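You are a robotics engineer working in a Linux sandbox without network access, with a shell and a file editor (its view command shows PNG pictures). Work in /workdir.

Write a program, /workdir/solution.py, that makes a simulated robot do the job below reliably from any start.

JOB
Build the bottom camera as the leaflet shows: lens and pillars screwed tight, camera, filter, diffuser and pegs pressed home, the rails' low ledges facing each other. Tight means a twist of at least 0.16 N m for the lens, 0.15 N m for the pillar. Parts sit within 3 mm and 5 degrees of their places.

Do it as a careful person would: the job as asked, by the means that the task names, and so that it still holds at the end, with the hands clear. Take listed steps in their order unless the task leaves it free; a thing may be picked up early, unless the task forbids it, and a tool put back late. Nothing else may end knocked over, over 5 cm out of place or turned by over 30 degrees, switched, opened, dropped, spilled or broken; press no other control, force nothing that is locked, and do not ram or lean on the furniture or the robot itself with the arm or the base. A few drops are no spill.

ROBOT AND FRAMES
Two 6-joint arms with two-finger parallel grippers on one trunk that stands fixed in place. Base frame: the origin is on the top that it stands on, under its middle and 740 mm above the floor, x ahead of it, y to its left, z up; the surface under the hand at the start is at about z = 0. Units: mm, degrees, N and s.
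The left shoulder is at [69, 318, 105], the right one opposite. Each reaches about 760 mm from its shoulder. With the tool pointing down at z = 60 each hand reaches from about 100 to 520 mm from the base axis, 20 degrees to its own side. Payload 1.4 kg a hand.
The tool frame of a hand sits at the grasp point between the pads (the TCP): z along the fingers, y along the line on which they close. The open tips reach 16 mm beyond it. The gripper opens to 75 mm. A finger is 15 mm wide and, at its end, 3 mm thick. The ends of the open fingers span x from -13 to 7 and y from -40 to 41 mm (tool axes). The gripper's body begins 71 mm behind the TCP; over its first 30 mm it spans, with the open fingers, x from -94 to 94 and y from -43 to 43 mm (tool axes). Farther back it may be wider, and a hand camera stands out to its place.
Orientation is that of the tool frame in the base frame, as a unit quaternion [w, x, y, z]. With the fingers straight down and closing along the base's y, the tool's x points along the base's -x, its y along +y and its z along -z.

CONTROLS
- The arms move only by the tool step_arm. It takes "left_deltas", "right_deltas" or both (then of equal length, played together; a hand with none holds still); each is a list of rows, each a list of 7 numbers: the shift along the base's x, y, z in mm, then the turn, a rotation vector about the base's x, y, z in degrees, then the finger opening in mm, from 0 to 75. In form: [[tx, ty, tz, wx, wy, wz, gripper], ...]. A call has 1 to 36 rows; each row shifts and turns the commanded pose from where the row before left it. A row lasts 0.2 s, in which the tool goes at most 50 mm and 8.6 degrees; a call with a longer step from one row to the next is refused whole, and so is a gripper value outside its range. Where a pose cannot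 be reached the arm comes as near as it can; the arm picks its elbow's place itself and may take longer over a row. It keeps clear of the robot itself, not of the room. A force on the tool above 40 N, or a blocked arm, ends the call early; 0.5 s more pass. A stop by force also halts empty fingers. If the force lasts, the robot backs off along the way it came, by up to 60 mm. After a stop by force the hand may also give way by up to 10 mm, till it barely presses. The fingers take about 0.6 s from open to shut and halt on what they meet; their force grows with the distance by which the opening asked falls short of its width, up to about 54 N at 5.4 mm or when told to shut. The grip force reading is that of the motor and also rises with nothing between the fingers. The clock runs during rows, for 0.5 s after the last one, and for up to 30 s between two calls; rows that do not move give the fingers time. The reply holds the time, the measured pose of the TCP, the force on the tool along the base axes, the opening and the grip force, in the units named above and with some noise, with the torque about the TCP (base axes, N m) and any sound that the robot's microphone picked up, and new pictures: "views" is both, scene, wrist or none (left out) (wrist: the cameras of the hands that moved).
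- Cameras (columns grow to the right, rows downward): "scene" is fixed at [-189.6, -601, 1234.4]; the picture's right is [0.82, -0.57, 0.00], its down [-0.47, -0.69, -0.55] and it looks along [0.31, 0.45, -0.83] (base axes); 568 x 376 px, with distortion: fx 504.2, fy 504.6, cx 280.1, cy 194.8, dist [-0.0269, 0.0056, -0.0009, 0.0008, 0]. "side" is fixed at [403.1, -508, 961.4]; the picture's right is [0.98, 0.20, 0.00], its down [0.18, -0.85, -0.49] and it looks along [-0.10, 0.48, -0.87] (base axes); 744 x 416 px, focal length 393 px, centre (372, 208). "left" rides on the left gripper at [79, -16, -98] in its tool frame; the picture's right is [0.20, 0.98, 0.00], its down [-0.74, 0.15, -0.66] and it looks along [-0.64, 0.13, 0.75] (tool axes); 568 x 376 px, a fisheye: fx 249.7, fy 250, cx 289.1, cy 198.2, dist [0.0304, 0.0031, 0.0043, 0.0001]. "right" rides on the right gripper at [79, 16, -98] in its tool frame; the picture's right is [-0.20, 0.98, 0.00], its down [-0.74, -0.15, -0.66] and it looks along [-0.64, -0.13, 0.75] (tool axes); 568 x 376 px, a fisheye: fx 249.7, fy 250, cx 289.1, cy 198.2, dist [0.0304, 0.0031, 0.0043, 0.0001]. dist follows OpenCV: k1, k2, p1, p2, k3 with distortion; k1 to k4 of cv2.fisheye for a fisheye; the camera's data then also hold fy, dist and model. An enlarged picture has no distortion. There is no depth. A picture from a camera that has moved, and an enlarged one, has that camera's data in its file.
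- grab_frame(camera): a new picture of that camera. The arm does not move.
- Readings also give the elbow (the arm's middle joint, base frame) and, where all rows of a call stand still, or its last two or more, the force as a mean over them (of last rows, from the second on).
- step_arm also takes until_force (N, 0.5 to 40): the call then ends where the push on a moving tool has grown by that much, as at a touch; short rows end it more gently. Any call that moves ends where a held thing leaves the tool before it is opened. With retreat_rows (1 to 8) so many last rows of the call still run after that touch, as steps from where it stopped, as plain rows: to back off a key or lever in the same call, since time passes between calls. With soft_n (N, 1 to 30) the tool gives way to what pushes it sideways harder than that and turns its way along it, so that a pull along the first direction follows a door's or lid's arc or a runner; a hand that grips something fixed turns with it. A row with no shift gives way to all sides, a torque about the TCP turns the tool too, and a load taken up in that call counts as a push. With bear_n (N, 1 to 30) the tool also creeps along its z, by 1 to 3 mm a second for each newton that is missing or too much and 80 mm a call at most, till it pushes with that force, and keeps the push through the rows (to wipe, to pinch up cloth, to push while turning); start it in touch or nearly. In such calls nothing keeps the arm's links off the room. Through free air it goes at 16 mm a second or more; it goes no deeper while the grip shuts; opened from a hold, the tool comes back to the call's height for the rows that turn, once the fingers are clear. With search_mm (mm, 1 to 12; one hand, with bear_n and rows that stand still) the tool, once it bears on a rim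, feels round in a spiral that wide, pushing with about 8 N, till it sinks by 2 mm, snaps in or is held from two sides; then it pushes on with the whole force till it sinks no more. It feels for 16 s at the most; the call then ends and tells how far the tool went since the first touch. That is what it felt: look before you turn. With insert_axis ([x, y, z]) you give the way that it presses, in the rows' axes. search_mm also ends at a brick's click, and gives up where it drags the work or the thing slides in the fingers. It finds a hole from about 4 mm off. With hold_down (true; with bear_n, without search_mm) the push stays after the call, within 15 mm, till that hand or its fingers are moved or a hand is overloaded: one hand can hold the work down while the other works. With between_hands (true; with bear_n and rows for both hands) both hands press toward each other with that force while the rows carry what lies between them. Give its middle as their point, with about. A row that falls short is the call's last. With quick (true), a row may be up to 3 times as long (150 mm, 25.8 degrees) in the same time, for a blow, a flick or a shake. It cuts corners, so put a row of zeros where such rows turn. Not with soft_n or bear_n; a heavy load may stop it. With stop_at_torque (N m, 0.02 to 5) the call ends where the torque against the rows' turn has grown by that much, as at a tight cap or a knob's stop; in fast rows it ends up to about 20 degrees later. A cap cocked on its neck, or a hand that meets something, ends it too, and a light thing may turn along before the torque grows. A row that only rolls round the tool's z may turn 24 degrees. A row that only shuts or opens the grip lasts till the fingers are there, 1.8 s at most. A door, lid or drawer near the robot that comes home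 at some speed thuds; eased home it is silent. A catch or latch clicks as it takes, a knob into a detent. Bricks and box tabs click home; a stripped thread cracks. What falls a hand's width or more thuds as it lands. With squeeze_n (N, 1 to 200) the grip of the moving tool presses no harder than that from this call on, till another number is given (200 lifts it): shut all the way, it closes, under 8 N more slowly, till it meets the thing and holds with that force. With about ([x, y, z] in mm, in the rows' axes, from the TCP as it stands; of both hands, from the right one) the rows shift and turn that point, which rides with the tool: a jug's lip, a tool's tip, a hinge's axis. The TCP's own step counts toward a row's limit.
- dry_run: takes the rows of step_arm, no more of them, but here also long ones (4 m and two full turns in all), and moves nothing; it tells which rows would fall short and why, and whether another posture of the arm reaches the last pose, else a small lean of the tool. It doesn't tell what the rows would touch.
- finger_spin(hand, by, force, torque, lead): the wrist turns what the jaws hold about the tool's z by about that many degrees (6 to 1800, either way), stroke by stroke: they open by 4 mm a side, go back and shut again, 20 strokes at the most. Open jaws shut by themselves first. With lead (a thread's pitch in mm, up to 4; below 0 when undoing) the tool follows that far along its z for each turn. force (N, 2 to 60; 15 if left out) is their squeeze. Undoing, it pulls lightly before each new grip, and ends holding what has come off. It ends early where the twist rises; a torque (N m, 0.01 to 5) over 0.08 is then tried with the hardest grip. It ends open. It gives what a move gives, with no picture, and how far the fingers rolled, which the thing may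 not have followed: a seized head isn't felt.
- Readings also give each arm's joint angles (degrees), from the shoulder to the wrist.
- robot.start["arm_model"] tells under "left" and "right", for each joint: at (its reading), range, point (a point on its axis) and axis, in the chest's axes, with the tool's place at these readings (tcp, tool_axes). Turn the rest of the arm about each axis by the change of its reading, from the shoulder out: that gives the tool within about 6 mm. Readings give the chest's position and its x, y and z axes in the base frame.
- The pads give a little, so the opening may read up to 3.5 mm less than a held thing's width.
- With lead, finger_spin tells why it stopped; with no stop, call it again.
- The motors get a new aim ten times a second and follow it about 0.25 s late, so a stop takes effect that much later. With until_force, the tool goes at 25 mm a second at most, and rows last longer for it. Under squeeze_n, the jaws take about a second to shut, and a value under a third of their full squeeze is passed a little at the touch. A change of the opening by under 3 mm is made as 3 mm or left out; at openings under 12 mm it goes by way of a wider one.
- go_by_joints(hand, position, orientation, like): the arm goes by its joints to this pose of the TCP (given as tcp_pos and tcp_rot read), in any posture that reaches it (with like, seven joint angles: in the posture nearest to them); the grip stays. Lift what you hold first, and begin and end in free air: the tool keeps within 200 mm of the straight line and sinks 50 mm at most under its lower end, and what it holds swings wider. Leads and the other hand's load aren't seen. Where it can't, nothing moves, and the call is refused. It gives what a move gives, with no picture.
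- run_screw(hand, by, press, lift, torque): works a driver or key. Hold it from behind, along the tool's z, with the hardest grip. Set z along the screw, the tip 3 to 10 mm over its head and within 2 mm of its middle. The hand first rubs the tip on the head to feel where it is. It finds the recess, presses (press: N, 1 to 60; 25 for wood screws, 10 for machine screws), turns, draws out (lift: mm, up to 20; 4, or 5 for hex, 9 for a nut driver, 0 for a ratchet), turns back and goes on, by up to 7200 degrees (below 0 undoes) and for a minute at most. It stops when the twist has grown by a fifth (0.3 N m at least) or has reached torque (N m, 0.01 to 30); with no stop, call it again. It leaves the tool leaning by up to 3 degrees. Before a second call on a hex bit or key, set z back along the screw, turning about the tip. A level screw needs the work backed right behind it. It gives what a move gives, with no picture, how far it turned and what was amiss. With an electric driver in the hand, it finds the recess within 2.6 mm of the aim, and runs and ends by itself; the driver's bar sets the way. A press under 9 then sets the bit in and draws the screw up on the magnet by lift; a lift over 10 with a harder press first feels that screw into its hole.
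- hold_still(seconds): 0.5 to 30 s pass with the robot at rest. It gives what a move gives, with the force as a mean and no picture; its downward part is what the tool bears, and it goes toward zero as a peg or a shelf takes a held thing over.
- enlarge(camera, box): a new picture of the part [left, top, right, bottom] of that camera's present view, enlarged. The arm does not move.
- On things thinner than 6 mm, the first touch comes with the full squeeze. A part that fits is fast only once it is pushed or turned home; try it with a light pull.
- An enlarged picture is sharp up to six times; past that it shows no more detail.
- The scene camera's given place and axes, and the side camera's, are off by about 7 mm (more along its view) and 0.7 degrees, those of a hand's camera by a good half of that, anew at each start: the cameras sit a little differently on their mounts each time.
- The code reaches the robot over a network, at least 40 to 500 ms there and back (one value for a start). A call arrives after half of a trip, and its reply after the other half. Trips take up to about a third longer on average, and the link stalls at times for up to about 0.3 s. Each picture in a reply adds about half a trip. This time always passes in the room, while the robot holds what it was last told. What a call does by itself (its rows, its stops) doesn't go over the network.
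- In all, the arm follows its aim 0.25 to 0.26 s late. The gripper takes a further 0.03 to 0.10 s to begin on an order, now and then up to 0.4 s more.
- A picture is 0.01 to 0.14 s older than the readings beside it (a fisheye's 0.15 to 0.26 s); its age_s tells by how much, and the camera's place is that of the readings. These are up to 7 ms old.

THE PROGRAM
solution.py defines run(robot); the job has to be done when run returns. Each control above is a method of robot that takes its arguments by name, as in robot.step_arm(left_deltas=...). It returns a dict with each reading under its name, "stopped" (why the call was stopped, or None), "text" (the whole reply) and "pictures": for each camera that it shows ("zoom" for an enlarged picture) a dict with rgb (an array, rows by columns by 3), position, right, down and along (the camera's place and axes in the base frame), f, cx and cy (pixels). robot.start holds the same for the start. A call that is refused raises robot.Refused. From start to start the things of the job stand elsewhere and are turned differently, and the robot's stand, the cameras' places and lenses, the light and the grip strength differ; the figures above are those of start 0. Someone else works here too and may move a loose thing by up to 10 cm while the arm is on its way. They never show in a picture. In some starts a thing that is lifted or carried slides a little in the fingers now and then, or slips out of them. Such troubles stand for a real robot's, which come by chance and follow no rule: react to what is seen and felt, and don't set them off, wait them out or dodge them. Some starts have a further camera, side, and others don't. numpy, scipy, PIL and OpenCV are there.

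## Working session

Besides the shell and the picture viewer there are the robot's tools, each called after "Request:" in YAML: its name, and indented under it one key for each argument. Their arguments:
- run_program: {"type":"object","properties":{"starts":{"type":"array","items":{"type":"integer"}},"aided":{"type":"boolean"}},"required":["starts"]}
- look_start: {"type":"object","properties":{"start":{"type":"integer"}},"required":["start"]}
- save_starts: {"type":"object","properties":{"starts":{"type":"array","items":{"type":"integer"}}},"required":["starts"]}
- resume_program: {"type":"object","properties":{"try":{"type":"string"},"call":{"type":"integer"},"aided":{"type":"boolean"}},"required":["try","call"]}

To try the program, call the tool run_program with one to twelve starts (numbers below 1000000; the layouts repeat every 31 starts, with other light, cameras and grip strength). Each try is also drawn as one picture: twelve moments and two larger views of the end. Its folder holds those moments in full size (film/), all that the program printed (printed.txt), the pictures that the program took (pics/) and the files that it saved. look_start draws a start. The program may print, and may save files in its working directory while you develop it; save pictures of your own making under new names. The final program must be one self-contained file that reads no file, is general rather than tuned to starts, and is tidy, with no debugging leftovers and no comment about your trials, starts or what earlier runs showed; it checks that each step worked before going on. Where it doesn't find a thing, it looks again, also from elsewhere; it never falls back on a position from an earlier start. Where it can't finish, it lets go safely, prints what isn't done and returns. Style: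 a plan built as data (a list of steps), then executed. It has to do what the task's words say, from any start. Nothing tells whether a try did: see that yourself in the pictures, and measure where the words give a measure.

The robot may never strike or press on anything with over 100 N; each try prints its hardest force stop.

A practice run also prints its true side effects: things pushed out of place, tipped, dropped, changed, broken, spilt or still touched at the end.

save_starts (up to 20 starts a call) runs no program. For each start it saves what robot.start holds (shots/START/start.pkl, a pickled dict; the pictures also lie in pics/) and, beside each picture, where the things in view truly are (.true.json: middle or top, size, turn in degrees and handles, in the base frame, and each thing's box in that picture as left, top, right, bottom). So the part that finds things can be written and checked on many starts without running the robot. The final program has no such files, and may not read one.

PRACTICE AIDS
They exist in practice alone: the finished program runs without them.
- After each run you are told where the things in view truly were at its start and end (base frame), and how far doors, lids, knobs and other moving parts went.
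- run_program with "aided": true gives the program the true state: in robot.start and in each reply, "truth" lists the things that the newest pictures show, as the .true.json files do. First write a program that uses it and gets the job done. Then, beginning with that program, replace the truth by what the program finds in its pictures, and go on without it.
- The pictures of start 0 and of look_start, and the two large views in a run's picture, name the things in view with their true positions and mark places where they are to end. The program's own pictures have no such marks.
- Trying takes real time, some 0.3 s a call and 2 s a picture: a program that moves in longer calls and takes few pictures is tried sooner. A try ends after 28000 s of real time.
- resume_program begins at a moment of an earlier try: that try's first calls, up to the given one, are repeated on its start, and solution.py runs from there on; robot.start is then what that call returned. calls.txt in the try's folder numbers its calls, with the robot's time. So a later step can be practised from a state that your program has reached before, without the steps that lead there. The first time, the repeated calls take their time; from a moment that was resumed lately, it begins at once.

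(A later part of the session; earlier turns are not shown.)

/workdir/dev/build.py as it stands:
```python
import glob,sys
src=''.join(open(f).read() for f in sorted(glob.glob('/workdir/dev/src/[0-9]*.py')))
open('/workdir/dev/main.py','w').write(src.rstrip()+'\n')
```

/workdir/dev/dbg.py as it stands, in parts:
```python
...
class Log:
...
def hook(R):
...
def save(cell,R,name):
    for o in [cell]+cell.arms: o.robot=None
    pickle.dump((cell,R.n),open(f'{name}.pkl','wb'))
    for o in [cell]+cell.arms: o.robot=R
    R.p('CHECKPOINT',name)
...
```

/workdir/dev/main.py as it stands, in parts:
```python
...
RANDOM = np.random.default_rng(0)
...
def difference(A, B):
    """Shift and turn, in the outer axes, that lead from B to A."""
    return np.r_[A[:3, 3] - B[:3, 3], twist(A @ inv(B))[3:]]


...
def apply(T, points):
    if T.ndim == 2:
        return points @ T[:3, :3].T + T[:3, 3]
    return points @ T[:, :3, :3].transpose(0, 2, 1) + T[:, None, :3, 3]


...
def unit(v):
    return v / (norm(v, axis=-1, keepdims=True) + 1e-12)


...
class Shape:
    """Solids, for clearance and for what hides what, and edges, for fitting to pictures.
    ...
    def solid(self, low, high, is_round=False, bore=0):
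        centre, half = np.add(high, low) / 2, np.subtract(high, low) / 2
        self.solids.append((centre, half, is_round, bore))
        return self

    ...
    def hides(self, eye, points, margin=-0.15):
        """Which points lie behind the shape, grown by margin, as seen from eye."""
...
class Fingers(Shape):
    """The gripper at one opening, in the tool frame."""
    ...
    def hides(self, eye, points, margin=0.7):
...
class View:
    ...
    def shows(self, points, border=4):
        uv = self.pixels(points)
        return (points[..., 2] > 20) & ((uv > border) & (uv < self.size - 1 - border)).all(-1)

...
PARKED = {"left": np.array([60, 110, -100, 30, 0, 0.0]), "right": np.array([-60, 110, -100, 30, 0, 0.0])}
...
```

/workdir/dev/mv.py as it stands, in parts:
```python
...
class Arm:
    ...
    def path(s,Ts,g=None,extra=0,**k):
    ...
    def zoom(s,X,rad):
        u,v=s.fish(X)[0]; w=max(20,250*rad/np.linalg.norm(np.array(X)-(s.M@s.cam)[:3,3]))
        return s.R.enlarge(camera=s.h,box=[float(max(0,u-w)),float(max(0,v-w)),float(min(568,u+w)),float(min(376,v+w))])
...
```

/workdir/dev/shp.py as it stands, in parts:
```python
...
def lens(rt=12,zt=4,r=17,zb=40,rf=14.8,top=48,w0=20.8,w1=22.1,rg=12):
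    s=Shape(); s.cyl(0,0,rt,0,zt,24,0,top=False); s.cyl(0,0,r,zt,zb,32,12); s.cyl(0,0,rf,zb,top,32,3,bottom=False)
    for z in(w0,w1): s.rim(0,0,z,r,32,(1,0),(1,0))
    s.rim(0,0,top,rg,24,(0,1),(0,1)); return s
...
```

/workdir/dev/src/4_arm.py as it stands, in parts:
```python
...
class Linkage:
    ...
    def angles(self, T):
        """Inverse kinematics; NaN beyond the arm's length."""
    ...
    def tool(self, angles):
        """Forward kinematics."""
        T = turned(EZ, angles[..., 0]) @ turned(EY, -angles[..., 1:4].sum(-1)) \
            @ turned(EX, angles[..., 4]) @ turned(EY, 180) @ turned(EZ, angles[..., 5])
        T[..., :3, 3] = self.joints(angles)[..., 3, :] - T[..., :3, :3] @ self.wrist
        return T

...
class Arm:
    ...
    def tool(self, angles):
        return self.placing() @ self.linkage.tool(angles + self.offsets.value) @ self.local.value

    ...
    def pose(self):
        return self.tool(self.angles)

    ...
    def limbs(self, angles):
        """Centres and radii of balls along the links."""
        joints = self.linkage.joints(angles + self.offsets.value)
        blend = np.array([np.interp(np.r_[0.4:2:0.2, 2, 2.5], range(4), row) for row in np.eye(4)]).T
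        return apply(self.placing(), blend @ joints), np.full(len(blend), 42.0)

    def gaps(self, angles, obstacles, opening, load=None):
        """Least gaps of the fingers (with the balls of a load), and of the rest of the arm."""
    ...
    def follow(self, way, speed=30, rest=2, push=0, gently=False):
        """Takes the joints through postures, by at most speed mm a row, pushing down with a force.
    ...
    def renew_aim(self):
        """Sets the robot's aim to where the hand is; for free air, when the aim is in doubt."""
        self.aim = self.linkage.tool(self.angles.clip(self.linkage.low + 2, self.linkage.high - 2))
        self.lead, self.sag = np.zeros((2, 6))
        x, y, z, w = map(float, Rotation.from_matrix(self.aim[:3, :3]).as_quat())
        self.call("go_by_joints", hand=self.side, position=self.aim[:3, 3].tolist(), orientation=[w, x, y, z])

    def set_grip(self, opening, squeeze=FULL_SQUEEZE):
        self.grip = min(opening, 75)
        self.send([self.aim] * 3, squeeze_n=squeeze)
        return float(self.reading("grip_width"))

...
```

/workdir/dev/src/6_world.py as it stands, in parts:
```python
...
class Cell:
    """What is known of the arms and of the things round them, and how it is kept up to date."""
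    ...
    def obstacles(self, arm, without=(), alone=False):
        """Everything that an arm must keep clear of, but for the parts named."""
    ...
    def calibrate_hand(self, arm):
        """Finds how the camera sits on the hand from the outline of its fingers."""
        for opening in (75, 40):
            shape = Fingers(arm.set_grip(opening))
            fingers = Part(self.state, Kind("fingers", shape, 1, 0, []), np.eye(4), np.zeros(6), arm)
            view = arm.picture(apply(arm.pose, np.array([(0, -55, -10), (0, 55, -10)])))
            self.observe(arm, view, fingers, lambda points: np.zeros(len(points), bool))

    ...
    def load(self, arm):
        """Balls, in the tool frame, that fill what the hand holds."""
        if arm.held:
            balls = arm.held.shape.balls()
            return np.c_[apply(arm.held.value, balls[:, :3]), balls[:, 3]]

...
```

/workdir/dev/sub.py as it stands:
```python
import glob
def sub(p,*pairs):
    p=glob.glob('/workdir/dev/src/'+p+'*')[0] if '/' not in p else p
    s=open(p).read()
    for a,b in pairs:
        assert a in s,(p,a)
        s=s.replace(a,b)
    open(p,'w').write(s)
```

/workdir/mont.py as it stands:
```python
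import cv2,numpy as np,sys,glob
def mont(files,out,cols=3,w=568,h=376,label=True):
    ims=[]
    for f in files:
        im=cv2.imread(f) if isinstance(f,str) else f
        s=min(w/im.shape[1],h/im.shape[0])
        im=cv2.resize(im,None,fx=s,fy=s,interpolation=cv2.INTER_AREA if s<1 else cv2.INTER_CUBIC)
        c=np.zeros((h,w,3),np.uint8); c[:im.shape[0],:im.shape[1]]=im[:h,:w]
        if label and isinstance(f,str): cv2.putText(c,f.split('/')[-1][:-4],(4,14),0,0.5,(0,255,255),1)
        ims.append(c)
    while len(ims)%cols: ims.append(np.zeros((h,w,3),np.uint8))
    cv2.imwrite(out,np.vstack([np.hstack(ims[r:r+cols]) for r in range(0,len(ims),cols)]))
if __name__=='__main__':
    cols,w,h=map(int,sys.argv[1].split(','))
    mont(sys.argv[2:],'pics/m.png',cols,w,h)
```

```bash
cd /workdir; ls shots/1 shots/1/pics; cat lay.py | head -30; python mont.py 3,568,376 $(for i in 1 2 3 4 5 6 7 8 9; do ls shots/$i/pics/*scene.png; done); python - <<'EOF'
import json,glob,cv2
for s in range(16):
    f=glob.glob(f'shots/{s}/pics/*scene.json')[0]; j=json.load(open(f)); print(s,j['position'],j['along'],j['f'],bool(glob.glob(f'shots/{s}/pics/*side.png')))
for f in sorted(glob.glob('runs/028_start0/pics/*zoom.png'))[:3]: print(cv2.imread(f).shape, open(f[:-4]+'.json').read())
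EOF
```

```text
shots/1:
pics
start.pkl

shots/1/pics:
000_left.json
000_left.png
000_left.true.json
000_right.json
000_right.png
000_right.true.json
000_scene.json
000_scene.png
000_scene.true.json
000_side.json
000_side.png
000_side.true.json
import json,glob,numpy as np,cv2,pickle
def things(s):
    out={}
    for f in glob.glob(f'shots/{s}/pics/*.true.json'):
        for t in json.load(open(f))['things']:
            out[(t['name'],tuple(t['centre']))]=t
    return list(out.values())
if __name__=='__main__':
    tiles=[]
    col={'camera base':(180,180,180),'carrier plate':(0,0,0),'ring light':(0,0,255),'board rail':(0,200,220),'camera':(255,0,0),'lens':(60,60,60),'lens filter':(0,120,255),'pillar':(150,100,150),'diffuser ring':(200,200,100),'brass peg':(0,150,150)}
    for s in range(16):
        im=np.full((330,560,3),255,np.uint8); k=0.4
        P=lambda x,y:(int(300-y*k),int(290-x*k))
        for sy in (300,-300):
            cv2.circle(im,P(60,sy),int(520*k),(220,255,220),1); cv2.circle(im,P(60,sy),15,(0,200,0),2)
        T=things(s)
        for t in T:
            x,y,z=t['centre'];a=np.radians(t['yaw']);L,W,H=t['size']
            if t['tilt']>45: L=H
            u=np.array([np.cos(a),np.sin(a)]);v=np.array([-u[1],u[0]])
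            pts=np.array([P(*(np.array([x,y])+i*L/2*u+j*W/2*v)) for i,j in((1,1),(1,-1),(-1,-1),(-1,1))])
            cv2.polylines(im,[pts],True,col.get(t['name'],(255,0,255)),2)
            cv2.line(im,P(x,y),P(*(np.array([x,y])+L/2*u)),(255,0,255),1)
        cv2.putText(im,f'{s} n={len(T)}',(5,20),0,0.6,(0,0,0),1)
        cv2.rectangle(im,(0,0),(559,329),(0,0,0),1)
        tiles.append(im)
        print(s,[(t['name'],t['centre'],t['yaw'],t['size']) for t in T if t['name'] in('camera base','carrier plate')], set((t['name'],tuple(t['size']),t['tilt']) for t in T)-set((t['name'],tuple(t['size']),t['tilt']) for t in things(0)))
    cv2.imwrite('pics/lay.png',np.vstack([np.hstack(tiles[r*4:r*4+4]) for r in range(4)]))
0 [-189.6, -601.0, 1234.4] [0.3127, 0.4547, -0.8339] 504.2 True
1 [-288.5, -914.3, 1424.2] [0.3398, 0.5631, -0.7533] 504.2 True
2 [-38.1, -320.5, 969.8] [0.314, 0.4821, -0.8179] 359.2 True
3 [-370.8, -608.9, 1122.2] [0.4974, 0.4346, -0.7508] 504.2 True
4 [-403.3, -1649.8, 1027.3] [0.3242, 0.7697, -0.55] 504.2 True
5 [-770.2, 1517.5, 1299.1] [0.4781, -0.6866, -0.5477] 504.2 True
6 [-171.0, 176.2, 930.7] [0.5135, -0.3593, -0.7793] 393.3 True
7 [-82.3, -492.9, 903.5] [0.4227, 0.4844, -0.7659] 469.3 True
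8 [570.2, 430.1, 972.9] [-0.1925, -0.455, -0.8694] 360.8 True
9 [-219.8, 280.0, 883.6] [0.4794, -0.3796, -0.7913] 467.1 True
10 [-265.1, 426.0, 698.7] [0.5508, -0.5707, -0.609] 486.2 True
11 [-468.8, 116.6, 1187.9] [0.5721, -0.2492, -0.7814] 504.2 True
12 [-462.3, -1013.8, 855.4] [0.5567, 0.6073, -0.5669] 504.2 True
13 [-0.4, 295.3, 961.6] [0.3102, -0.5106, -0.8019] 404.1 True
14 [-468.1, -1320.2, 1171.4] [0.437, 0.6512, -0.6204] 504.2 True
15 [618.5, 954.7, 709.1] [-0.3746, -0.6993, -0.6088] 429.4 True
(568, 568, 3) {"position": [251.6, 115.0, 195.9], "right": [-0.2382, 0.9685, 0.072], "down": [0.7793, 0.1463, 0.6093], "along": [0.5796, 0.2012, -0.7897], "f": 398.0, "cx": 259.6, "cy": 452.5, "age_s": 0.181}
(568, 568, 3) {"position": [393.2, 365.8, 183.6], "right": [-0.9174, -0.3478, 0.1935], "down": [-0.3005, 0.9241, 0.2362], "along": [-0.2609, 0.1586, -0.9523], "f": 777.8, "cx": 277.8, "cy": 511.1, "age_s": 0.198}
(568, 568, 3) {"position": [395.2, 357.8, 165.1], "right": [-0.9167, -0.3529, 0.1872], "down": [-0.3052, 0.9211, 0.2419], "along": [-0.2578, 0.1647, -0.952], "f": 707.6, "cx": 260.8, "cy": 462.1, "age_s": 0.206}
```

View /workdir/pics/m.png

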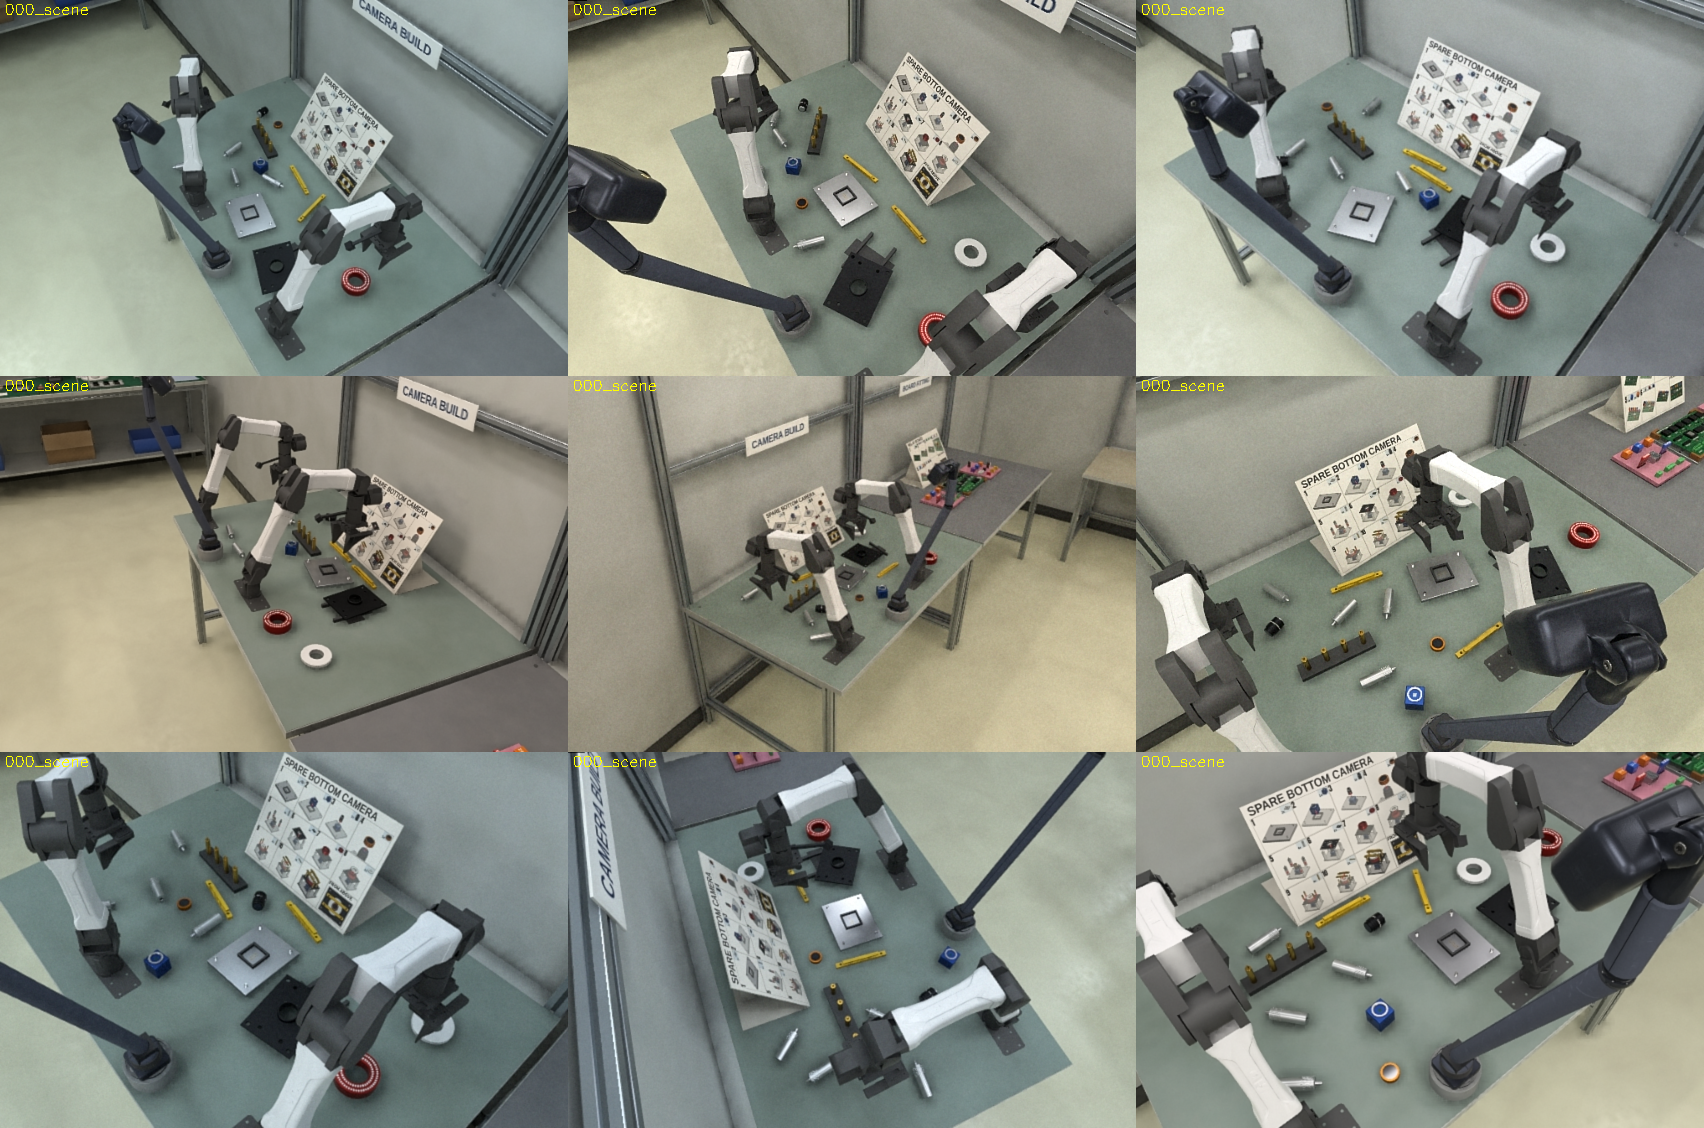

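```bash
cd /workdir/dev; cat > e1.py <<'EOF'
from sub import sub
sub('4_arm',('np.r_[0.4:2:0.2, 2, 2.5]','np.r_[0.6:2:0.2, 2, 2.5]'))
EOF
python e1.py; python build.py; cat > /tmp/t.py <<'EOF'
import sys; sys.path.insert(0,'/workdir/dev')
from dbg import *
class F:
    def p(s,*a): print(*a)
R=F(); R.start=pickle.load(open('/workdir/shots/0/start.pkl','rb')); cell=Cell(R)
cell.room.append((pose((430,0,0)),Shape().solid((0,-450,0),(300,450,330))))
a=cell.arms[0]; cell.arms[1].angles=PARKED['right']
Q=RANDOM.uniform((-80,60,-120,-8,-65,-112),(110,125,-25,60,65,112),(6000,6))
g=np.minimum(*a.gaps(Q,cell.obstacles(a),75)); Q=Q[g>=29]; C=a.tool(Q)@a.camera_place.value; k=(C[:,2,3]>300)&(C[:,2,2]<-.3); Q=Q[k];C=C[k]; print(len(Q))
G=np.array([(x,y,10) for x in range(40,701,30) for y in range(-60,781,30)],float)
G=G[(norm(G[:,:2]-(60,300),axis=1)>110)&(norm(G[:,:2]-(60,300),axis=1)<680)]
V=[]
for q,c in zip(Q,C):
    X=apply(inv(c),G); d=norm(X,axis=1); inc=np.degrees(np.arccos((c[2,3]-10)/d))
    ok=a.lens.shows(X,25); Fm=inv(a.camera_place.value); ok&=~Fingers(75).hides(inv(Fm)[:3,3],apply(inv(Fm),X),6)
    B,r=a.limbs(q); B=np.vstack([B[:-3],(60,300,50),(60,300,110)]); B=apply(inv(c),B); u=unit(X); t=(B@u.T).clip(0,d); ok&=(norm(B[:,None]-t[...,None]*u,axis=2)>50).all(0)
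    V.append(ok*np.clip((62-inc)/15,0,1)*np.clip((700-d)/150,0,1))
V=np.array(V); have=np.zeros(len(G)); ch=[]
for k in range(6):
    gain=(V*np.exp(-1.6*have)).sum(1); i=gain.argmax(); have+=V[i]; ch.append(i)
    print(Q[i].round(),C[i][:3,3].round(),C[i][:3,2],gain[i].round(),(have>.5).mean().round(2),(have>1.2).mean().round(2))
for x in range(700,39,-30): print(''.join('%d'%min(9,round(have[(G[:,0]==x)&(G[:,1]==y)][0]*2)) if ((G[:,0]==x)&(G[:,1]==y)).any() else ' ' for y in range(780,-61,-30)))
EOF
python /tmp/t.py; grep -B2 -A6 dry_run ../runs/004_start0/solution.py | head -40; head -c 2500 ../runs/004_start0/printed.txt
```

```text
596
[  55.  118. -102.   -1.  -40.  -93.] [271. 364. 368.] [ 0.05  0.08 -1.  ] 327.0 0.56 0.0
[ -70.  121. -116.    5.   64.  105.] [221. 197. 362.] [ 0.4   0.02 -0.91] 169.0 0.79 0.25
[ 95.  79. -60.  -6. -43. -91.] [166. 644. 415.] [ 0.04  0.1  -0.99] 97.0 0.92 0.45
[ 34. 105. -92.   0. -44. -80.] [305. 303. 379.] [ 0.2   0.07 -0.98] 51.0 0.96 0.71
[ 19.  99. -61.  -3.  25. 108.] [244. 510. 464.] [ 0.55 -0.09 -0.83] 33.0 0.98 0.85
[ -3. 101. -60.   3. -20. -93.] [300. 149. 475.] [ 0.54  0.31 -0.79] 17.0 0.99 0.91
         222334444444332     
      234556445555555542222  
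     23336677556666555533322 
   22334456888776666666633332
  233444677779997766666644433
 2334666788888889966666664443
45566677889999999988666664444
45666677799999999868888666444
55666777898888999976886668644
56666777888999889778886666865
56667778446688668779886666665
44445556446688666799886666665
44445566644886666899988666665
24455566666666664879988666666
24455566668666642689988666666
22455544688644424489966666666
22455544668664424487777666666
22445544454664244487787666665
224445444444884   69987644443
22244564443444     9966444442
2224446444456       765444432
2224444444456       555444400
0224422244445       355442100
            e=err(T,tcp(R.last,h)); R.p('   e',e)
            go(pose(C[:3,3]+e[:3],rv(e[3:])@C[:3,:3]))
    r=R.dry_run(right_deltas=[[300,0,0,0,0,0,75],[100,0,0,0,0,0,75]]); R.p(r)
    r=R.hold_still(seconds=1); R.p(r['text'])
    R.save()
```

```bash
cd /workdir; cp solution.py dev/exp28.py; cat > solution.py <<'EOF'
import sys; sys.path.insert(0,'/workdir/dev')
from dbg import *
def run(robot):
    R=Log(robot); hook(R); cell=Cell(R); out={'start':robot.start,'views':[],'dry':[]}
    for a in cell.arms:
        a.renew_aim(); cell.calibrate_hand(a); a.set_grip(75)
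        up=np.array([a.angles[0],105,-82,0,0,0.]); a.follow([up]); 
    M={'left':np.ones(6),'right':np.array([-1,1,1,1,-1,-1.])}
    for a in cell.arms: a.follow([np.array([105,105,-82,0,-42,-90])*M[a.side]])
    out['scene']=[R.grab_frame(camera='scene')['pictures']['scene']]
    for u in (0,142,284):
        for v in (0,188): out['scene'].append(R.enlarge(camera='scene',box=[u,v,u+284,v+188])['pictures']['zoom'])
    out['truth']=R.truth
    for a in cell.arms:
        for h in (105,70,35,0,-35,-65):
            a.follow([np.array([h,105,-82,0,-42,-90])*M[a.side]],rest=3)
            r=R.grab_frame(camera=a.side); out['views'].append((a.side,h,r['pictures'][a.side],r.get('truth'),{k:v for k,v in a.reply.items() if k.startswith(a.side)}))
        a.follow([PARKED[a.side]])
    rng=np.random.default_rng(int(abs(robot.start['left_tcp_pos'][0])*10)); a=cell.arms[0]
    Q=rng.uniform((-120,40,-160,-10,-70,-115),(140,150,-60,130,70,115),(200000,6)); T=a.linkage.tool(Q)
    k=(T[:,2,3]>5)&(T[:,2,3]<200)&(T[:,2,2]<0.1)&(np.abs(T[:,2,1])<.15)&((norm(T[:,:2,3]-(60,300),axis=1)<230)|(norm(T[:,:2,3],axis=1)<200))&(T[:,0,3]>20)
    for q,t in list(zip(Q[k],T[k]))[:90]:
        try: out['dry'].append((q,R.dry_run(left_deltas=[[*map(float,difference(t,a.aim)),75]])['text']))
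        except R.Refused as e: out['dry'].append((q,'REF '+str(e)))
    pickle.dump(out,open('data.pkl','wb')); save(cell,R,'s')
EOF
```

```text
(no output)
```

Request:
run_program:
  starts: [0,1,2,3,4,5,6,7]
  aided: true

```text
start 0: the program ran to its end; ended at 86 s after 139 calls; force stops 0; side effects: none; picture: runs/029_start0/film.png
truly, at the start (base frame, mm): camera base middle [321.0, 129.0, 13.0], turned -90.0 degrees; carrier plate middle [341.0, -121.0, 22.0], turned -67.0 degrees; ring light middle [210.0, -368.0, 14.0], turned 118.0 degrees; board rail middle [193.0, 178.0, 8.0], turned -90.0 degrees; board rail middle [459.0, 91.0, 8.0], turned -78.0 degrees; camera middle [274.0, 295.0, 23.0], turned 29.0 degrees; lens middle [226.0, 567.0, 17.0], turned 123.0 degrees; lens filter middle [264.0, 483.0, 6.0], turned 12.0 degrees; pillar middle [265.0, 375.0, 13.0], turned 160.0 degrees; pillar middle [360.0, 367.0, 13.0], turned 99.0 degrees; pillar middle [73.0, 484.0, 13.0], turned -133.0 degrees; pillar middle [442.0, 599.0, 13.0], turned 156.0 degrees; diffuser ring middle [559.0, -111.0, 8.0], turned -87.0 degrees; brass peg middle [447.0, 499.0, 40.0], turned -82.0 degrees; brass peg middle [454.0, 450.0, 40.0], turned -82.0 degrees; brass peg middle [461.0, 400.0, 40.0], turned -82.0 degrees
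truly, at the end (base frame, mm): camera base middle [321.0, 129.0, 13.0], turned -90.0 degrees; carrier plate middle [341.0, -121.0, 22.0], turned -67.0 degrees; ring light middle [210.0, -368.0, 14.0], turned 118.0 degrees; board rail middle [193.0, 178.0, 8.0], turned -90.0 degrees; board rail middle [459.0, 91.0, 8.0], turned -78.0 degrees; camera middle [274.0, 295.0, 23.0], turned 29.0 degrees; lens middle [226.0, 567.0, 17.0], turned 123.0 degrees; lens filter middle [264.0, 483.0, 6.0], turned 12.0 degrees; pillar middle [265.0, 375.0, 13.0], turned 160.0 degrees; pillar middle [360.0, 367.0, 13.0], turned 99.0 degrees; pillar middle [73.0, 484.0, 13.0], turned -133.0 degrees; pillar middle [442.0, 599.0, 13.0], turned 156.0 degrees; diffuser ring middle [559.0, -111.0, 8.0], turned -87.0 degrees; brass peg middle [447.0, 499.0, 40.0], turned -82.0 degrees; brass peg middle [454.0, 450.0, 40.0], turned -82.0 degrees; brass peg middle [461.0, 400.0, 40.0], turned -82.0 degrees

start 1: the program ran to its end; ended at 89 s after 139 calls; force stops 0; side effects: none; picture: runs/029_start1/film.png
truly, at the start (base frame, mm): camera base middle [191.0, 133.0, 13.0], turned -100.0 degrees; carrier plate middle [159.0, -113.0, 20.0], turned 72.0 degrees; ring light middle [350.0, -291.0, 14.0], turned -2.0 degrees; board rail middle [435.0, 189.0, 8.0], turned -99.0 degrees; board rail middle [400.0, 46.0, 8.0], turned -159.0 degrees; camera middle [338.0, 316.0, 23.0], turned 104.0 degrees; lens middle [505.0, 600.0, 17.0], turned 18.0 degrees; lens filter middle [527.0, 505.0, 6.0], turned -95.0 degrees; pillar middle [286.0, 461.0, 13.0], turned -162.0 degrees; pillar middle [230.0, 325.0, 13.0], turned 75.0 degrees; pillar middle [343.0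, 225.0, 13.0], turned -67.0 degrees; pillar middle [87.0, 479.0, 13.0], turned 165.0 degrees; diffuser ring middle [564.0, -165.0, 8.0], turned -128.0 degrees; brass peg middle [440.0, 521.0, 40.0], turned -100.0 degrees; brass peg middle [432.0, 472.0, 40.0], turned -100.0 degrees; brass peg middle [424.0, 422.0, 40.0], turned -100.0 degrees
truly, at the end (base frame, mm): camera base middle [191.0, 133.0, 13.0], turned -100.0 degrees; carrier plate middle [159.0, -113.0, 20.0], turned 72.0 degrees; ring light middle [350.0, -291.0, 14.0], turned -2.0 degrees; board rail middle [435.0, 189.0, 8.0], turned -99.0 degrees; board rail middle [400.0, 46.0, 8.0], turned -159.0 degrees; camera middle [338.0, 316.0, 23.0], turned 104.0 degrees; lens middle [505.0, 600.0, 17.0], turned 18.0 degrees; lens filter middle [527.0, 505.0, 6.0], turned -95.0 degrees; pillar middle [286.0, 461.0, 13.0], turned -162.0 degrees; pillar middle [230.0, 325.0, 13.0], turned 75.0 degrees; pillar middle [343.0, 225.0, 13.0], turned -67.0 degrees; pillar middle [87.0, 479.0, 13.0], turned 165.0 degrees; diffuser ring middle [564.0, -165.0, 8.0], turned -128.0 degrees; brass peg middle [440.0, 521.0, 40.0], turned -100.0 degrees; brass peg middle [432.0, 472.0, 40.0], turned -100.0 degrees; brass peg middle [424.0, 422.0, 40.0], turned -100.0 degrees

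start 2: the program ran to its end; ended at 73 s after 139 calls; force stops 0; side effects: none; picture: runs/029_start2/film.png
truly, at the start (base frame, mm): camera base middle [323.0, 250.0, 13.0], turned -90.0 degrees; carrier plate middle [186.0, -26.0, 19.0], turned -151.0 degrees; ring light middle [287.0, -234.0, 14.0], turned 59.0 degrees; board rail middle [434.0, 325.0, 8.0], turned 100.0 degrees; board rail middle [432.0, 60.0, 8.0], turned -90.0 degrees; camera middle [243.0, 449.0, 23.0], turned 46.0 degrees; lens middle [424.0, 706.0, 17.0], turned 47.0 degrees; lens filter middle [195.0, 309.0, 6.0], turned 134.0 degrees; pillar middle [141.0, 170.0, 13.0], turned 163.0 degrees; pillar middle [299.0, 709.0, 13.0], turned -131.0 degrees; pillar middle [267.0, 596.0, 13.0], turned -91.0 degrees; pillar middle [131.0, 484.0, 13.0], turned 56.0 degrees; diffuser ring middle [520.0, -119.0, 8.0], turned 99.0 degrees; brass peg middle [446.0, 607.0, 40.0], turned -130.0 degrees; brass peg middle [414.0, 569.0, 40.0], turned -130.0 degrees; brass peg middle [382.0, 531.0, 40.0], turned -130.0 degrees
truly, at the end (base frame, mm): camera base middle [323.0, 250.0, 13.0], turned -90.0 degrees; carrier plate middle [186.0, -26.0, 19.0], turned -151.0 degrees; ring light middle [287.0, -234.0, 14.0], turned 59.0 degrees; board rail middle [434.0, 325.0, 8.0], turned 100.0 degrees; board rail middle [432.0, 60.0, 8.0], turned -90.0 degrees; camera middle [243.0, 449.0, 23.0], turned 46.0 degrees; lens middle [424.0, 706.0, 17.0], turned 47.0 degrees; lens filter middle [195.0, 309.0, 6.0], turned 134.0 degrees; pillar middle [141.0, 170.0, 13.0], turned 163.0 degrees; pillar middle [299.0, 709.0, 13.0], turned -131.0 degrees; pillar middle [267.0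, 596.0, 13.0], turned -91.0 degrees; pillar middle [131.0, 484.0, 13.0], turned 56.0 degrees; diffuser ring middle [520.0, -119.0, 8.0], turned 99.0 degrees; brass peg middle [446.0, 607.0, 40.0], turned -130.0 degrees; brass peg middle [414.0, 569.0, 40.0], turned -130.0 degrees; brass peg middle [382.0, 531.0, 40.0], turned -130.0 degrees

start 3: the program ran to its end; ended at 95 s after 139 calls; force stops 0; side effects: none; picture: runs/029_start3/film.png
truly, at the start (base frame, mm): camera base middle [214.0, 118.0, 13.0], turned -156.0 degrees; carrier plate middle [387.0, -130.0, 21.0], turned 11.0 degrees; ring light middle [256.0, -357.0, 14.0], turned 60.0 degrees; board rail middle [496.0, 129.0, 8.0], turned -83.0 degrees; board rail middle [450.0, 63.0, 8.0], turned -89.0 degrees; camera middle [374.0, 5.0, 23.0], turned 75.0 degrees; lens middle [188.0, 453.0, 17.0], turned -133.0 degrees; lens filter middle [473.0, 558.0, 6.0], turned 52.0 degrees; pillar middle [252.0, 470.0, 13.0], turned 96.0 degrees; pillar middle [382.0, 115.0, 13.0], turned 65.0 degrees; pillar middle [285.0, 300.0, 13.0], turned -112.0 degrees; pillar middle [566.0, 435.0, 13.0], turned -171.0 degrees; diffuser ring middle [459.0, -342.0, 8.0], turned 90.0 degrees; brass peg middle [418.0, 447.0, 40.0], turned -98.0 degrees; brass peg middle [411.0, 398.0, 40.0], turned -98.0 degrees; brass peg middle [404.0, 348.0, 40.0], turned -98.0 degrees
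truly, at the end (base frame, mm): camera base middle [214.0, 118.0, 13.0], turned -156.0 degrees; carrier plate middle [387.0, -130.0, 21.0], turned 11.0 degrees; ring light middle [256.0, -357.0, 14.0], turned 60.0 degrees; board rail middle [496.0, 129.0, 8.0], turned -83.0 degrees; board rail middle [450.0, 63.0, 8.0], turned -89.0 degrees; camera middle [374.0, 5.0, 23.0], turned 75.0 degrees; lens middle [188.0, 453.0, 17.0], turned -133.0 degrees; lens filter middle [473.0, 558.0, 6.0], turned 52.0 degrees; pillar middle [252.0, 470.0, 13.0], turned 96.0 degrees; pillar middle [382.0, 115.0, 13.0], turned 65.0 degrees; pillar middle [285.0, 300.0, 13.0], turned -112.0 degrees; pillar middle [566.0, 435.0, 13.0], turned -171.0 degrees; diffuser ring middle [459.0, -342.0, 8.0], turned 90.0 degrees; brass peg middle [418.0, 447.0, 40.0], turned -98.0 degrees; brass peg middle [411.0, 398.0, 40.0], turned -98.0 degrees; brass peg middle [404.0, 348.0, 40.0], turned -98.0 degrees

start 4: the program ran to its end; ended at 76 s after 139 calls; force stops 0; side effects: none; picture: runs/029_start4/film.png
truly, at the start (base frame, mm): camera base middle [364.0, -287.0, 13.0], turned 80.0 degrees; carrier plate middle [359.0, -493.0, 22.0], turned -174.0 degrees; ring light middle [78.0, -494.0, 14.0], turned -111.0 degrees; board rail middle [478.0, -172.0, 8.0], turned -89.0 degrees; board rail middle [473.0, -360.0, 8.0], turned -90.0 degrees; camera middle [301.0, -100.0, 23.0], turned 52.0 degrees; lens middle [568.0, 83.0, 17.0], turned -40.0 degrees; pillar middle [458.0, 243.0, 13.0], turned 93.0 degrees; pillar middle [106.0, -33.0, 13.0], turned -88.0 degrees; pillar middle [381.0, 142.0, 13.0], turned -56.0 degrees; pillar middle [121.0, 125.0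, 13.0], turned -99.0 degrees; diffuser ring middle [127.0, -677.0, 8.0], turned 61.0 degrees; brass peg middle [386.0, 17.0, 40.0], turned -92.0 degrees; brass peg middle [384.0, -33.0, 40.0], turned -92.0 degrees; brass peg middle [383.0, -83.0, 40.0], turned -92.0 degrees; brass peg middle [381.0, -133.0, 40.0], turned -92.0 degrees
truly, at the end (base frame, mm): camera base middle [364.0, -287.0, 13.0], turned 80.0 degrees; carrier plate middle [359.0, -493.0, 22.0], turned -174.0 degrees; ring light middle [78.0, -494.0, 14.0], turned -111.0 degrees; board rail middle [478.0, -172.0, 8.0], turned -89.0 degrees; board rail middle [473.0, -360.0, 8.0], turned -90.0 degrees; camera middle [301.0, -100.0, 23.0], turned 52.0 degrees; lens middle [568.0, 83.0, 17.0], turned -40.0 degrees; lens filter middle [249.0, 26.0, 6.0], turned -148.0 degrees; pillar middle [458.0, 243.0, 13.0], turned 93.0 degrees; pillar middle [106.0, -33.0, 13.0], turned -88.0 degrees; pillar middle [381.0, 142.0, 13.0], turned -56.0 degrees; pillar middle [121.0, 125.0, 13.0], turned -99.0 degrees; diffuser ring middle [127.0, -677.0, 8.0], turned 61.0 degrees; brass peg middle [386.0, 17.0, 40.0], turned -92.0 degrees; brass peg middle [384.0, -33.0, 40.0], turned -92.0 degrees; brass peg middle [383.0, -83.0, 40.0], turned -92.0 degrees

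start 5: the program ran to its end; ended at 115 s after 139 calls; force stops 0; side effects: none; picture: runs/029_start5/film.png
truly, at the start (base frame, mm): camera base middle [329.0, -98.0, 13.0], turned 94.0 degrees; carrier plate middle [377.0, -301.0, 19.0], turned -8.0 degrees; ring light middle [97.0, -471.0, 14.0], turned -68.0 degrees; board rail middle [481.0, 4.0, 8.0], turned -107.0 degrees; board rail middle [205.0, -270.0, 8.0], turned -96.0 degrees; camera middle [124.0, -78.0, 23.0], turned 46.0 degrees; lens middle [266.0, 173.0, 17.0], turned 27.0 degrees; lens filter middle [190.0, -1.0, 6.0], turned 75.0 degrees; pillar middle [160.0, 310.0, 13.0], turned -130.0 degrees; pillar middle [585.0, 276.0, 13.0], turned 88.0 degrees; pillar middle [226.0, 80.0, 13.0], turned 142.0 degrees; pillar middle [269.0, 253.0, 13.0], turned 148.0 degrees; diffuser ring middle [533.0, -494.0, 8.0], turned 96.0 degrees; brass peg middle [385.0, 228.0, 40.0], turned -92.0 degrees; brass peg middle [383.0, 178.0, 40.0], turned -92.0 degrees; brass peg middle [381.0, 128.0, 40.0], turned -92.0 degrees
truly, at the end (base frame, mm): camera base middle [329.0, -98.0, 13.0], turned 94.0 degrees; carrier plate middle [377.0, -301.0, 19.0], turned -8.0 degrees; ring light middle [97.0, -471.0, 14.0], turned -68.0 degrees; board rail middle [481.0, 4.0, 8.0], turned -107.0 degrees; board rail middle [205.0, -270.0, 8.0], turned -96.0 degrees; camera middle [124.0, -78.0, 23.0], turned 46.0 degrees; lens middle [266.0, 173.0, 17.0], turned 27.0 degrees; lens filter middle [190.0, -1.0, 6.0], turned 75.0 degrees; pillar middle [160.0, 310.0, 13.0], turned -130.0 degrees; pillar middle [585.0, 276.0, 13.0], turned 88.0 degrees; pillar middle [226.0, 80.0, 13.0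], turned 142.0 degrees; pillar middle [269.0, 253.0, 13.0], turned 148.0 degrees; diffuser ring middle [533.0, -494.0, 8.0], turned 96.0 degrees; brass peg middle [385.0, 228.0, 40.0], turned -92.0 degrees; brass peg middle [383.0, 178.0, 40.0], turned -92.0 degrees; brass peg middle [381.0, 128.0, 40.0], turned -92.0 degrees

start 6: the program ran to its end; ended at 104 s after 139 calls; force stops 0; side effects: none; picture: runs/029_start6/film.png
truly, at the start (base frame, mm): camera base middle [371.0, -281.0, 13.0], turned 74.0 degrees; carrier plate middle [210.0, -515.0, 21.0], turned 159.0 degrees; ring light middle [233.0, -737.0, 14.0], turned -148.0 degrees; board rail middle [495.0, -64.0, 8.0], turned -100.0 degrees; board rail middle [145.0, -233.0, 8.0], turned 92.0 degrees; camera middle [110.0, -4.0, 23.0], turned 51.0 degrees; lens middle [488.0, 193.0, 17.0], turned 114.0 degrees; lens filter middle [198.0, -136.0, 6.0], turned 45.0 degrees; pillar middle [210.0, 36.0, 13.0], turned -98.0 degrees; pillar middle [589.0, 144.0, 13.0], turned -159.0 degrees; pillar middle [373.0, -95.0, 13.0], turned 142.0 degrees; pillar middle [419.0, 21.0, 13.0], turned 109.0 degrees; diffuser ring middle [603.0, -542.0, 8.0], turned -5.0 degrees; brass peg middle [327.0, 169.0, 40.0], turned -96.0 degrees; brass peg middle [321.0, 119.0, 40.0], turned -96.0 degrees; brass peg middle [316.0, 69.0, 40.0], turned -96.0 degrees
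truly, at the end (base frame, mm): camera base middle [371.0, -281.0, 13.0], turned 74.0 degrees; carrier plate middle [210.0, -515.0, 21.0], turned 159.0 degrees; ring light middle [233.0, -737.0, 14.0], turned -148.0 degrees; board rail middle [495.0, -64.0, 8.0], turned -100.0 degrees; board rail middle [145.0, -233.0, 8.0], turned 92.0 degrees; camera middle [110.0, -4.0, 23.0], turned 51.0 degrees; lens middle [488.0, 193.0, 17.0], turned 114.0 degrees; lens filter middle [198.0, -136.0, 6.0], turned 45.0 degrees; pillar middle [210.0, 36.0, 13.0], turned -98.0 degrees; pillar middle [589.0, 144.0, 13.0], turned -159.0 degrees; pillar middle [373.0, -95.0, 13.0], turned 142.0 degrees; pillar middle [419.0, 21.0, 13.0], turned 109.0 degrees; diffuser ring middle [603.0, -542.0, 8.0], turned -5.0 degrees; brass peg middle [327.0, 169.0, 40.0], turned -96.0 degrees; brass peg middle [321.0, 119.0, 40.0], turned -96.0 degrees; brass peg middle [316.0, 69.0, 40.0], turned -96.0 degrees

start 7: the program ran to its end; ended at 101 s after 139 calls; force stops 0; side effects: none; picture: runs/029_start7/film.png
truly, at the start (base frame, mm): camera base middle [336.0, 86.0, 13.0], turned -177.0 degrees; carrier plate middle [291.0, -90.0, 22.0], turned -168.0 degrees; ring light middle [301.0, -282.0, 14.0], turned -160.0 degrees; board rail middle [392.0, 307.0, 8.0], turned -103.0 degrees; board rail middle [509.0, 98.0, 8.0], turned -102.0 degrees; camera middle [147.0, 212.0, 23.0], turned 100.0 degrees; lens middle [464.0, 222.0, 17.0], turned -141.0 degrees; lens filter middle [311.0, 351.0, 6.0], turned -71.0 degrees; pillar middle [285.0, 447.0, 13.0], turned 74.0 degrees; pillar middle [304.0, 243.0, 13.0], turned -175.0 degrees; pillar middle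 [443.0, 578.0, 13.0], turned -105.0 degrees; pillar middle [130.0, 489.0, 13.0], turned -25.0 degrees; diffuser ring middle [512.0, -311.0, 8.0], turned -138.0 degrees; brass peg middle [479.0, 472.0, 40.0], turned -96.0 degrees; brass peg middle [474.0, 422.0, 40.0], turned -96.0 degrees; brass peg middle [469.0, 372.0, 40.0], turned -96.0 degrees
truly, at the end (base frame, mm): camera base middle [336.0, 86.0, 13.0], turned -177.0 degrees; carrier plate middle [291.0, -90.0, 22.0], turned -168.0 degrees; ring light middle [301.0, -282.0, 14.0], turned -160.0 degrees; board rail middle [392.0, 307.0, 8.0], turned -103.0 degrees; board rail middle [509.0, 98.0, 8.0], turned -102.0 degrees; camera middle [147.0, 212.0, 23.0], turned 100.0 degrees; lens middle [464.0, 222.0, 17.0], turned -141.0 degrees; lens filter middle [311.0, 351.0, 6.0], turned -71.0 degrees; pillar middle [285.0, 447.0, 13.0], turned 74.0 degrees; pillar middle [304.0, 243.0, 13.0], turned -175.0 degrees; pillar middle [443.0, 578.0, 13.0], turned -105.0 degrees; pillar middle [130.0, 489.0, 13.0], turned -25.0 degrees; diffuser ring middle [512.0, -311.0, 8.0], turned -138.0 degrees; brass peg middle [479.0, 472.0, 40.0], turned -96.0 degrees; brass peg middle [474.0, 422.0, 40.0], turned -96.0 degrees; brass peg middle [469.0, 372.0, 40.0], turned -96.0 degrees
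```

```bash
cd /workdir; cat > /tmp/t.py <<'EOF'
import sys; sys.path.insert(0,'/workdir/dev')
from dbg import *
import collections,re
C=collections.Counter()
for s in range(8):
    d=pickle.load(open(f'/workdir/runs/029_start{s}/data.pkl','rb'))
    for q,t in d['dry']: C[re.sub(r'-?[\d.]+','#',t)]+=1
for k,v in C.most_common(25): print(v,k[:420])
for s in (0,4):
    d=pickle.load(open(f'/workdir/runs/029_start{s}/data.pkl','rb'))
    ims=[v[2]['rgb'][:,:,::-1] for v in d['views']]
    cv2.imwrite(f'/workdir/pics/sv{s}.png',np.vstack([np.hstack(ims[i:i+3]) for i in range(0,12,3)]))
EOF
python /tmp/t.py
```

```text
209 every row is in reach
198 left hand would fall short: row # (row #: the arm would meet the robot's body; short by # mm and # degrees; no clear posture reaches the last pose from here)
89 left hand would fall short: row # (row #: the arm would meet the robot's body; short by # mm and # degrees; no clear posture reaches the last pose from here; it does with the tool turned by [#, #, #] degrees about the base axes)
87 left hand would fall short: row # (row #: joint # at its end (# is at the shoulder); short by # mm and # degrees; another posture of the arm reaches the last pose)
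82 left hand would fall short: row # (row #: the arm would meet the robot's body; short by # mm and # degrees; another posture of the arm reaches the last pose)
29 left hand would fall short: row # (row #: joint # at its end (# is at the shoulder); short by # mm and # degrees; no clear posture reaches the last pose from here)
21 left hand would fall short: row # (row #: joint # at its end (# is at the shoulder); short by # mm and # degrees; no clear posture reaches the last pose from here; it does with the tool turned by [#, #, #] degrees about the base axes)
2 left hand would fall short: row # (row #: joint #, # at its end (# is at the shoulder); short by # mm and # degrees; another posture of the arm reaches the last pose)
1 left hand would fall short: row # (row #: the arm can't take that pose from this posture; short by # mm and # degrees; no clear posture reaches the last pose from here)
1 left hand would fall short: row # (row #: joint #, # at its end (# is at the shoulder); short by # mm and # degrees; no clear posture reaches the last pose from here)
1 left hand would fall short: row # (row #: joint #, # at its end (# is at the shoulder); short by # mm and # degrees; no clear posture reaches the last pose from here; it does with the tool turned by [#, #, #] degrees about the base axes)
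```

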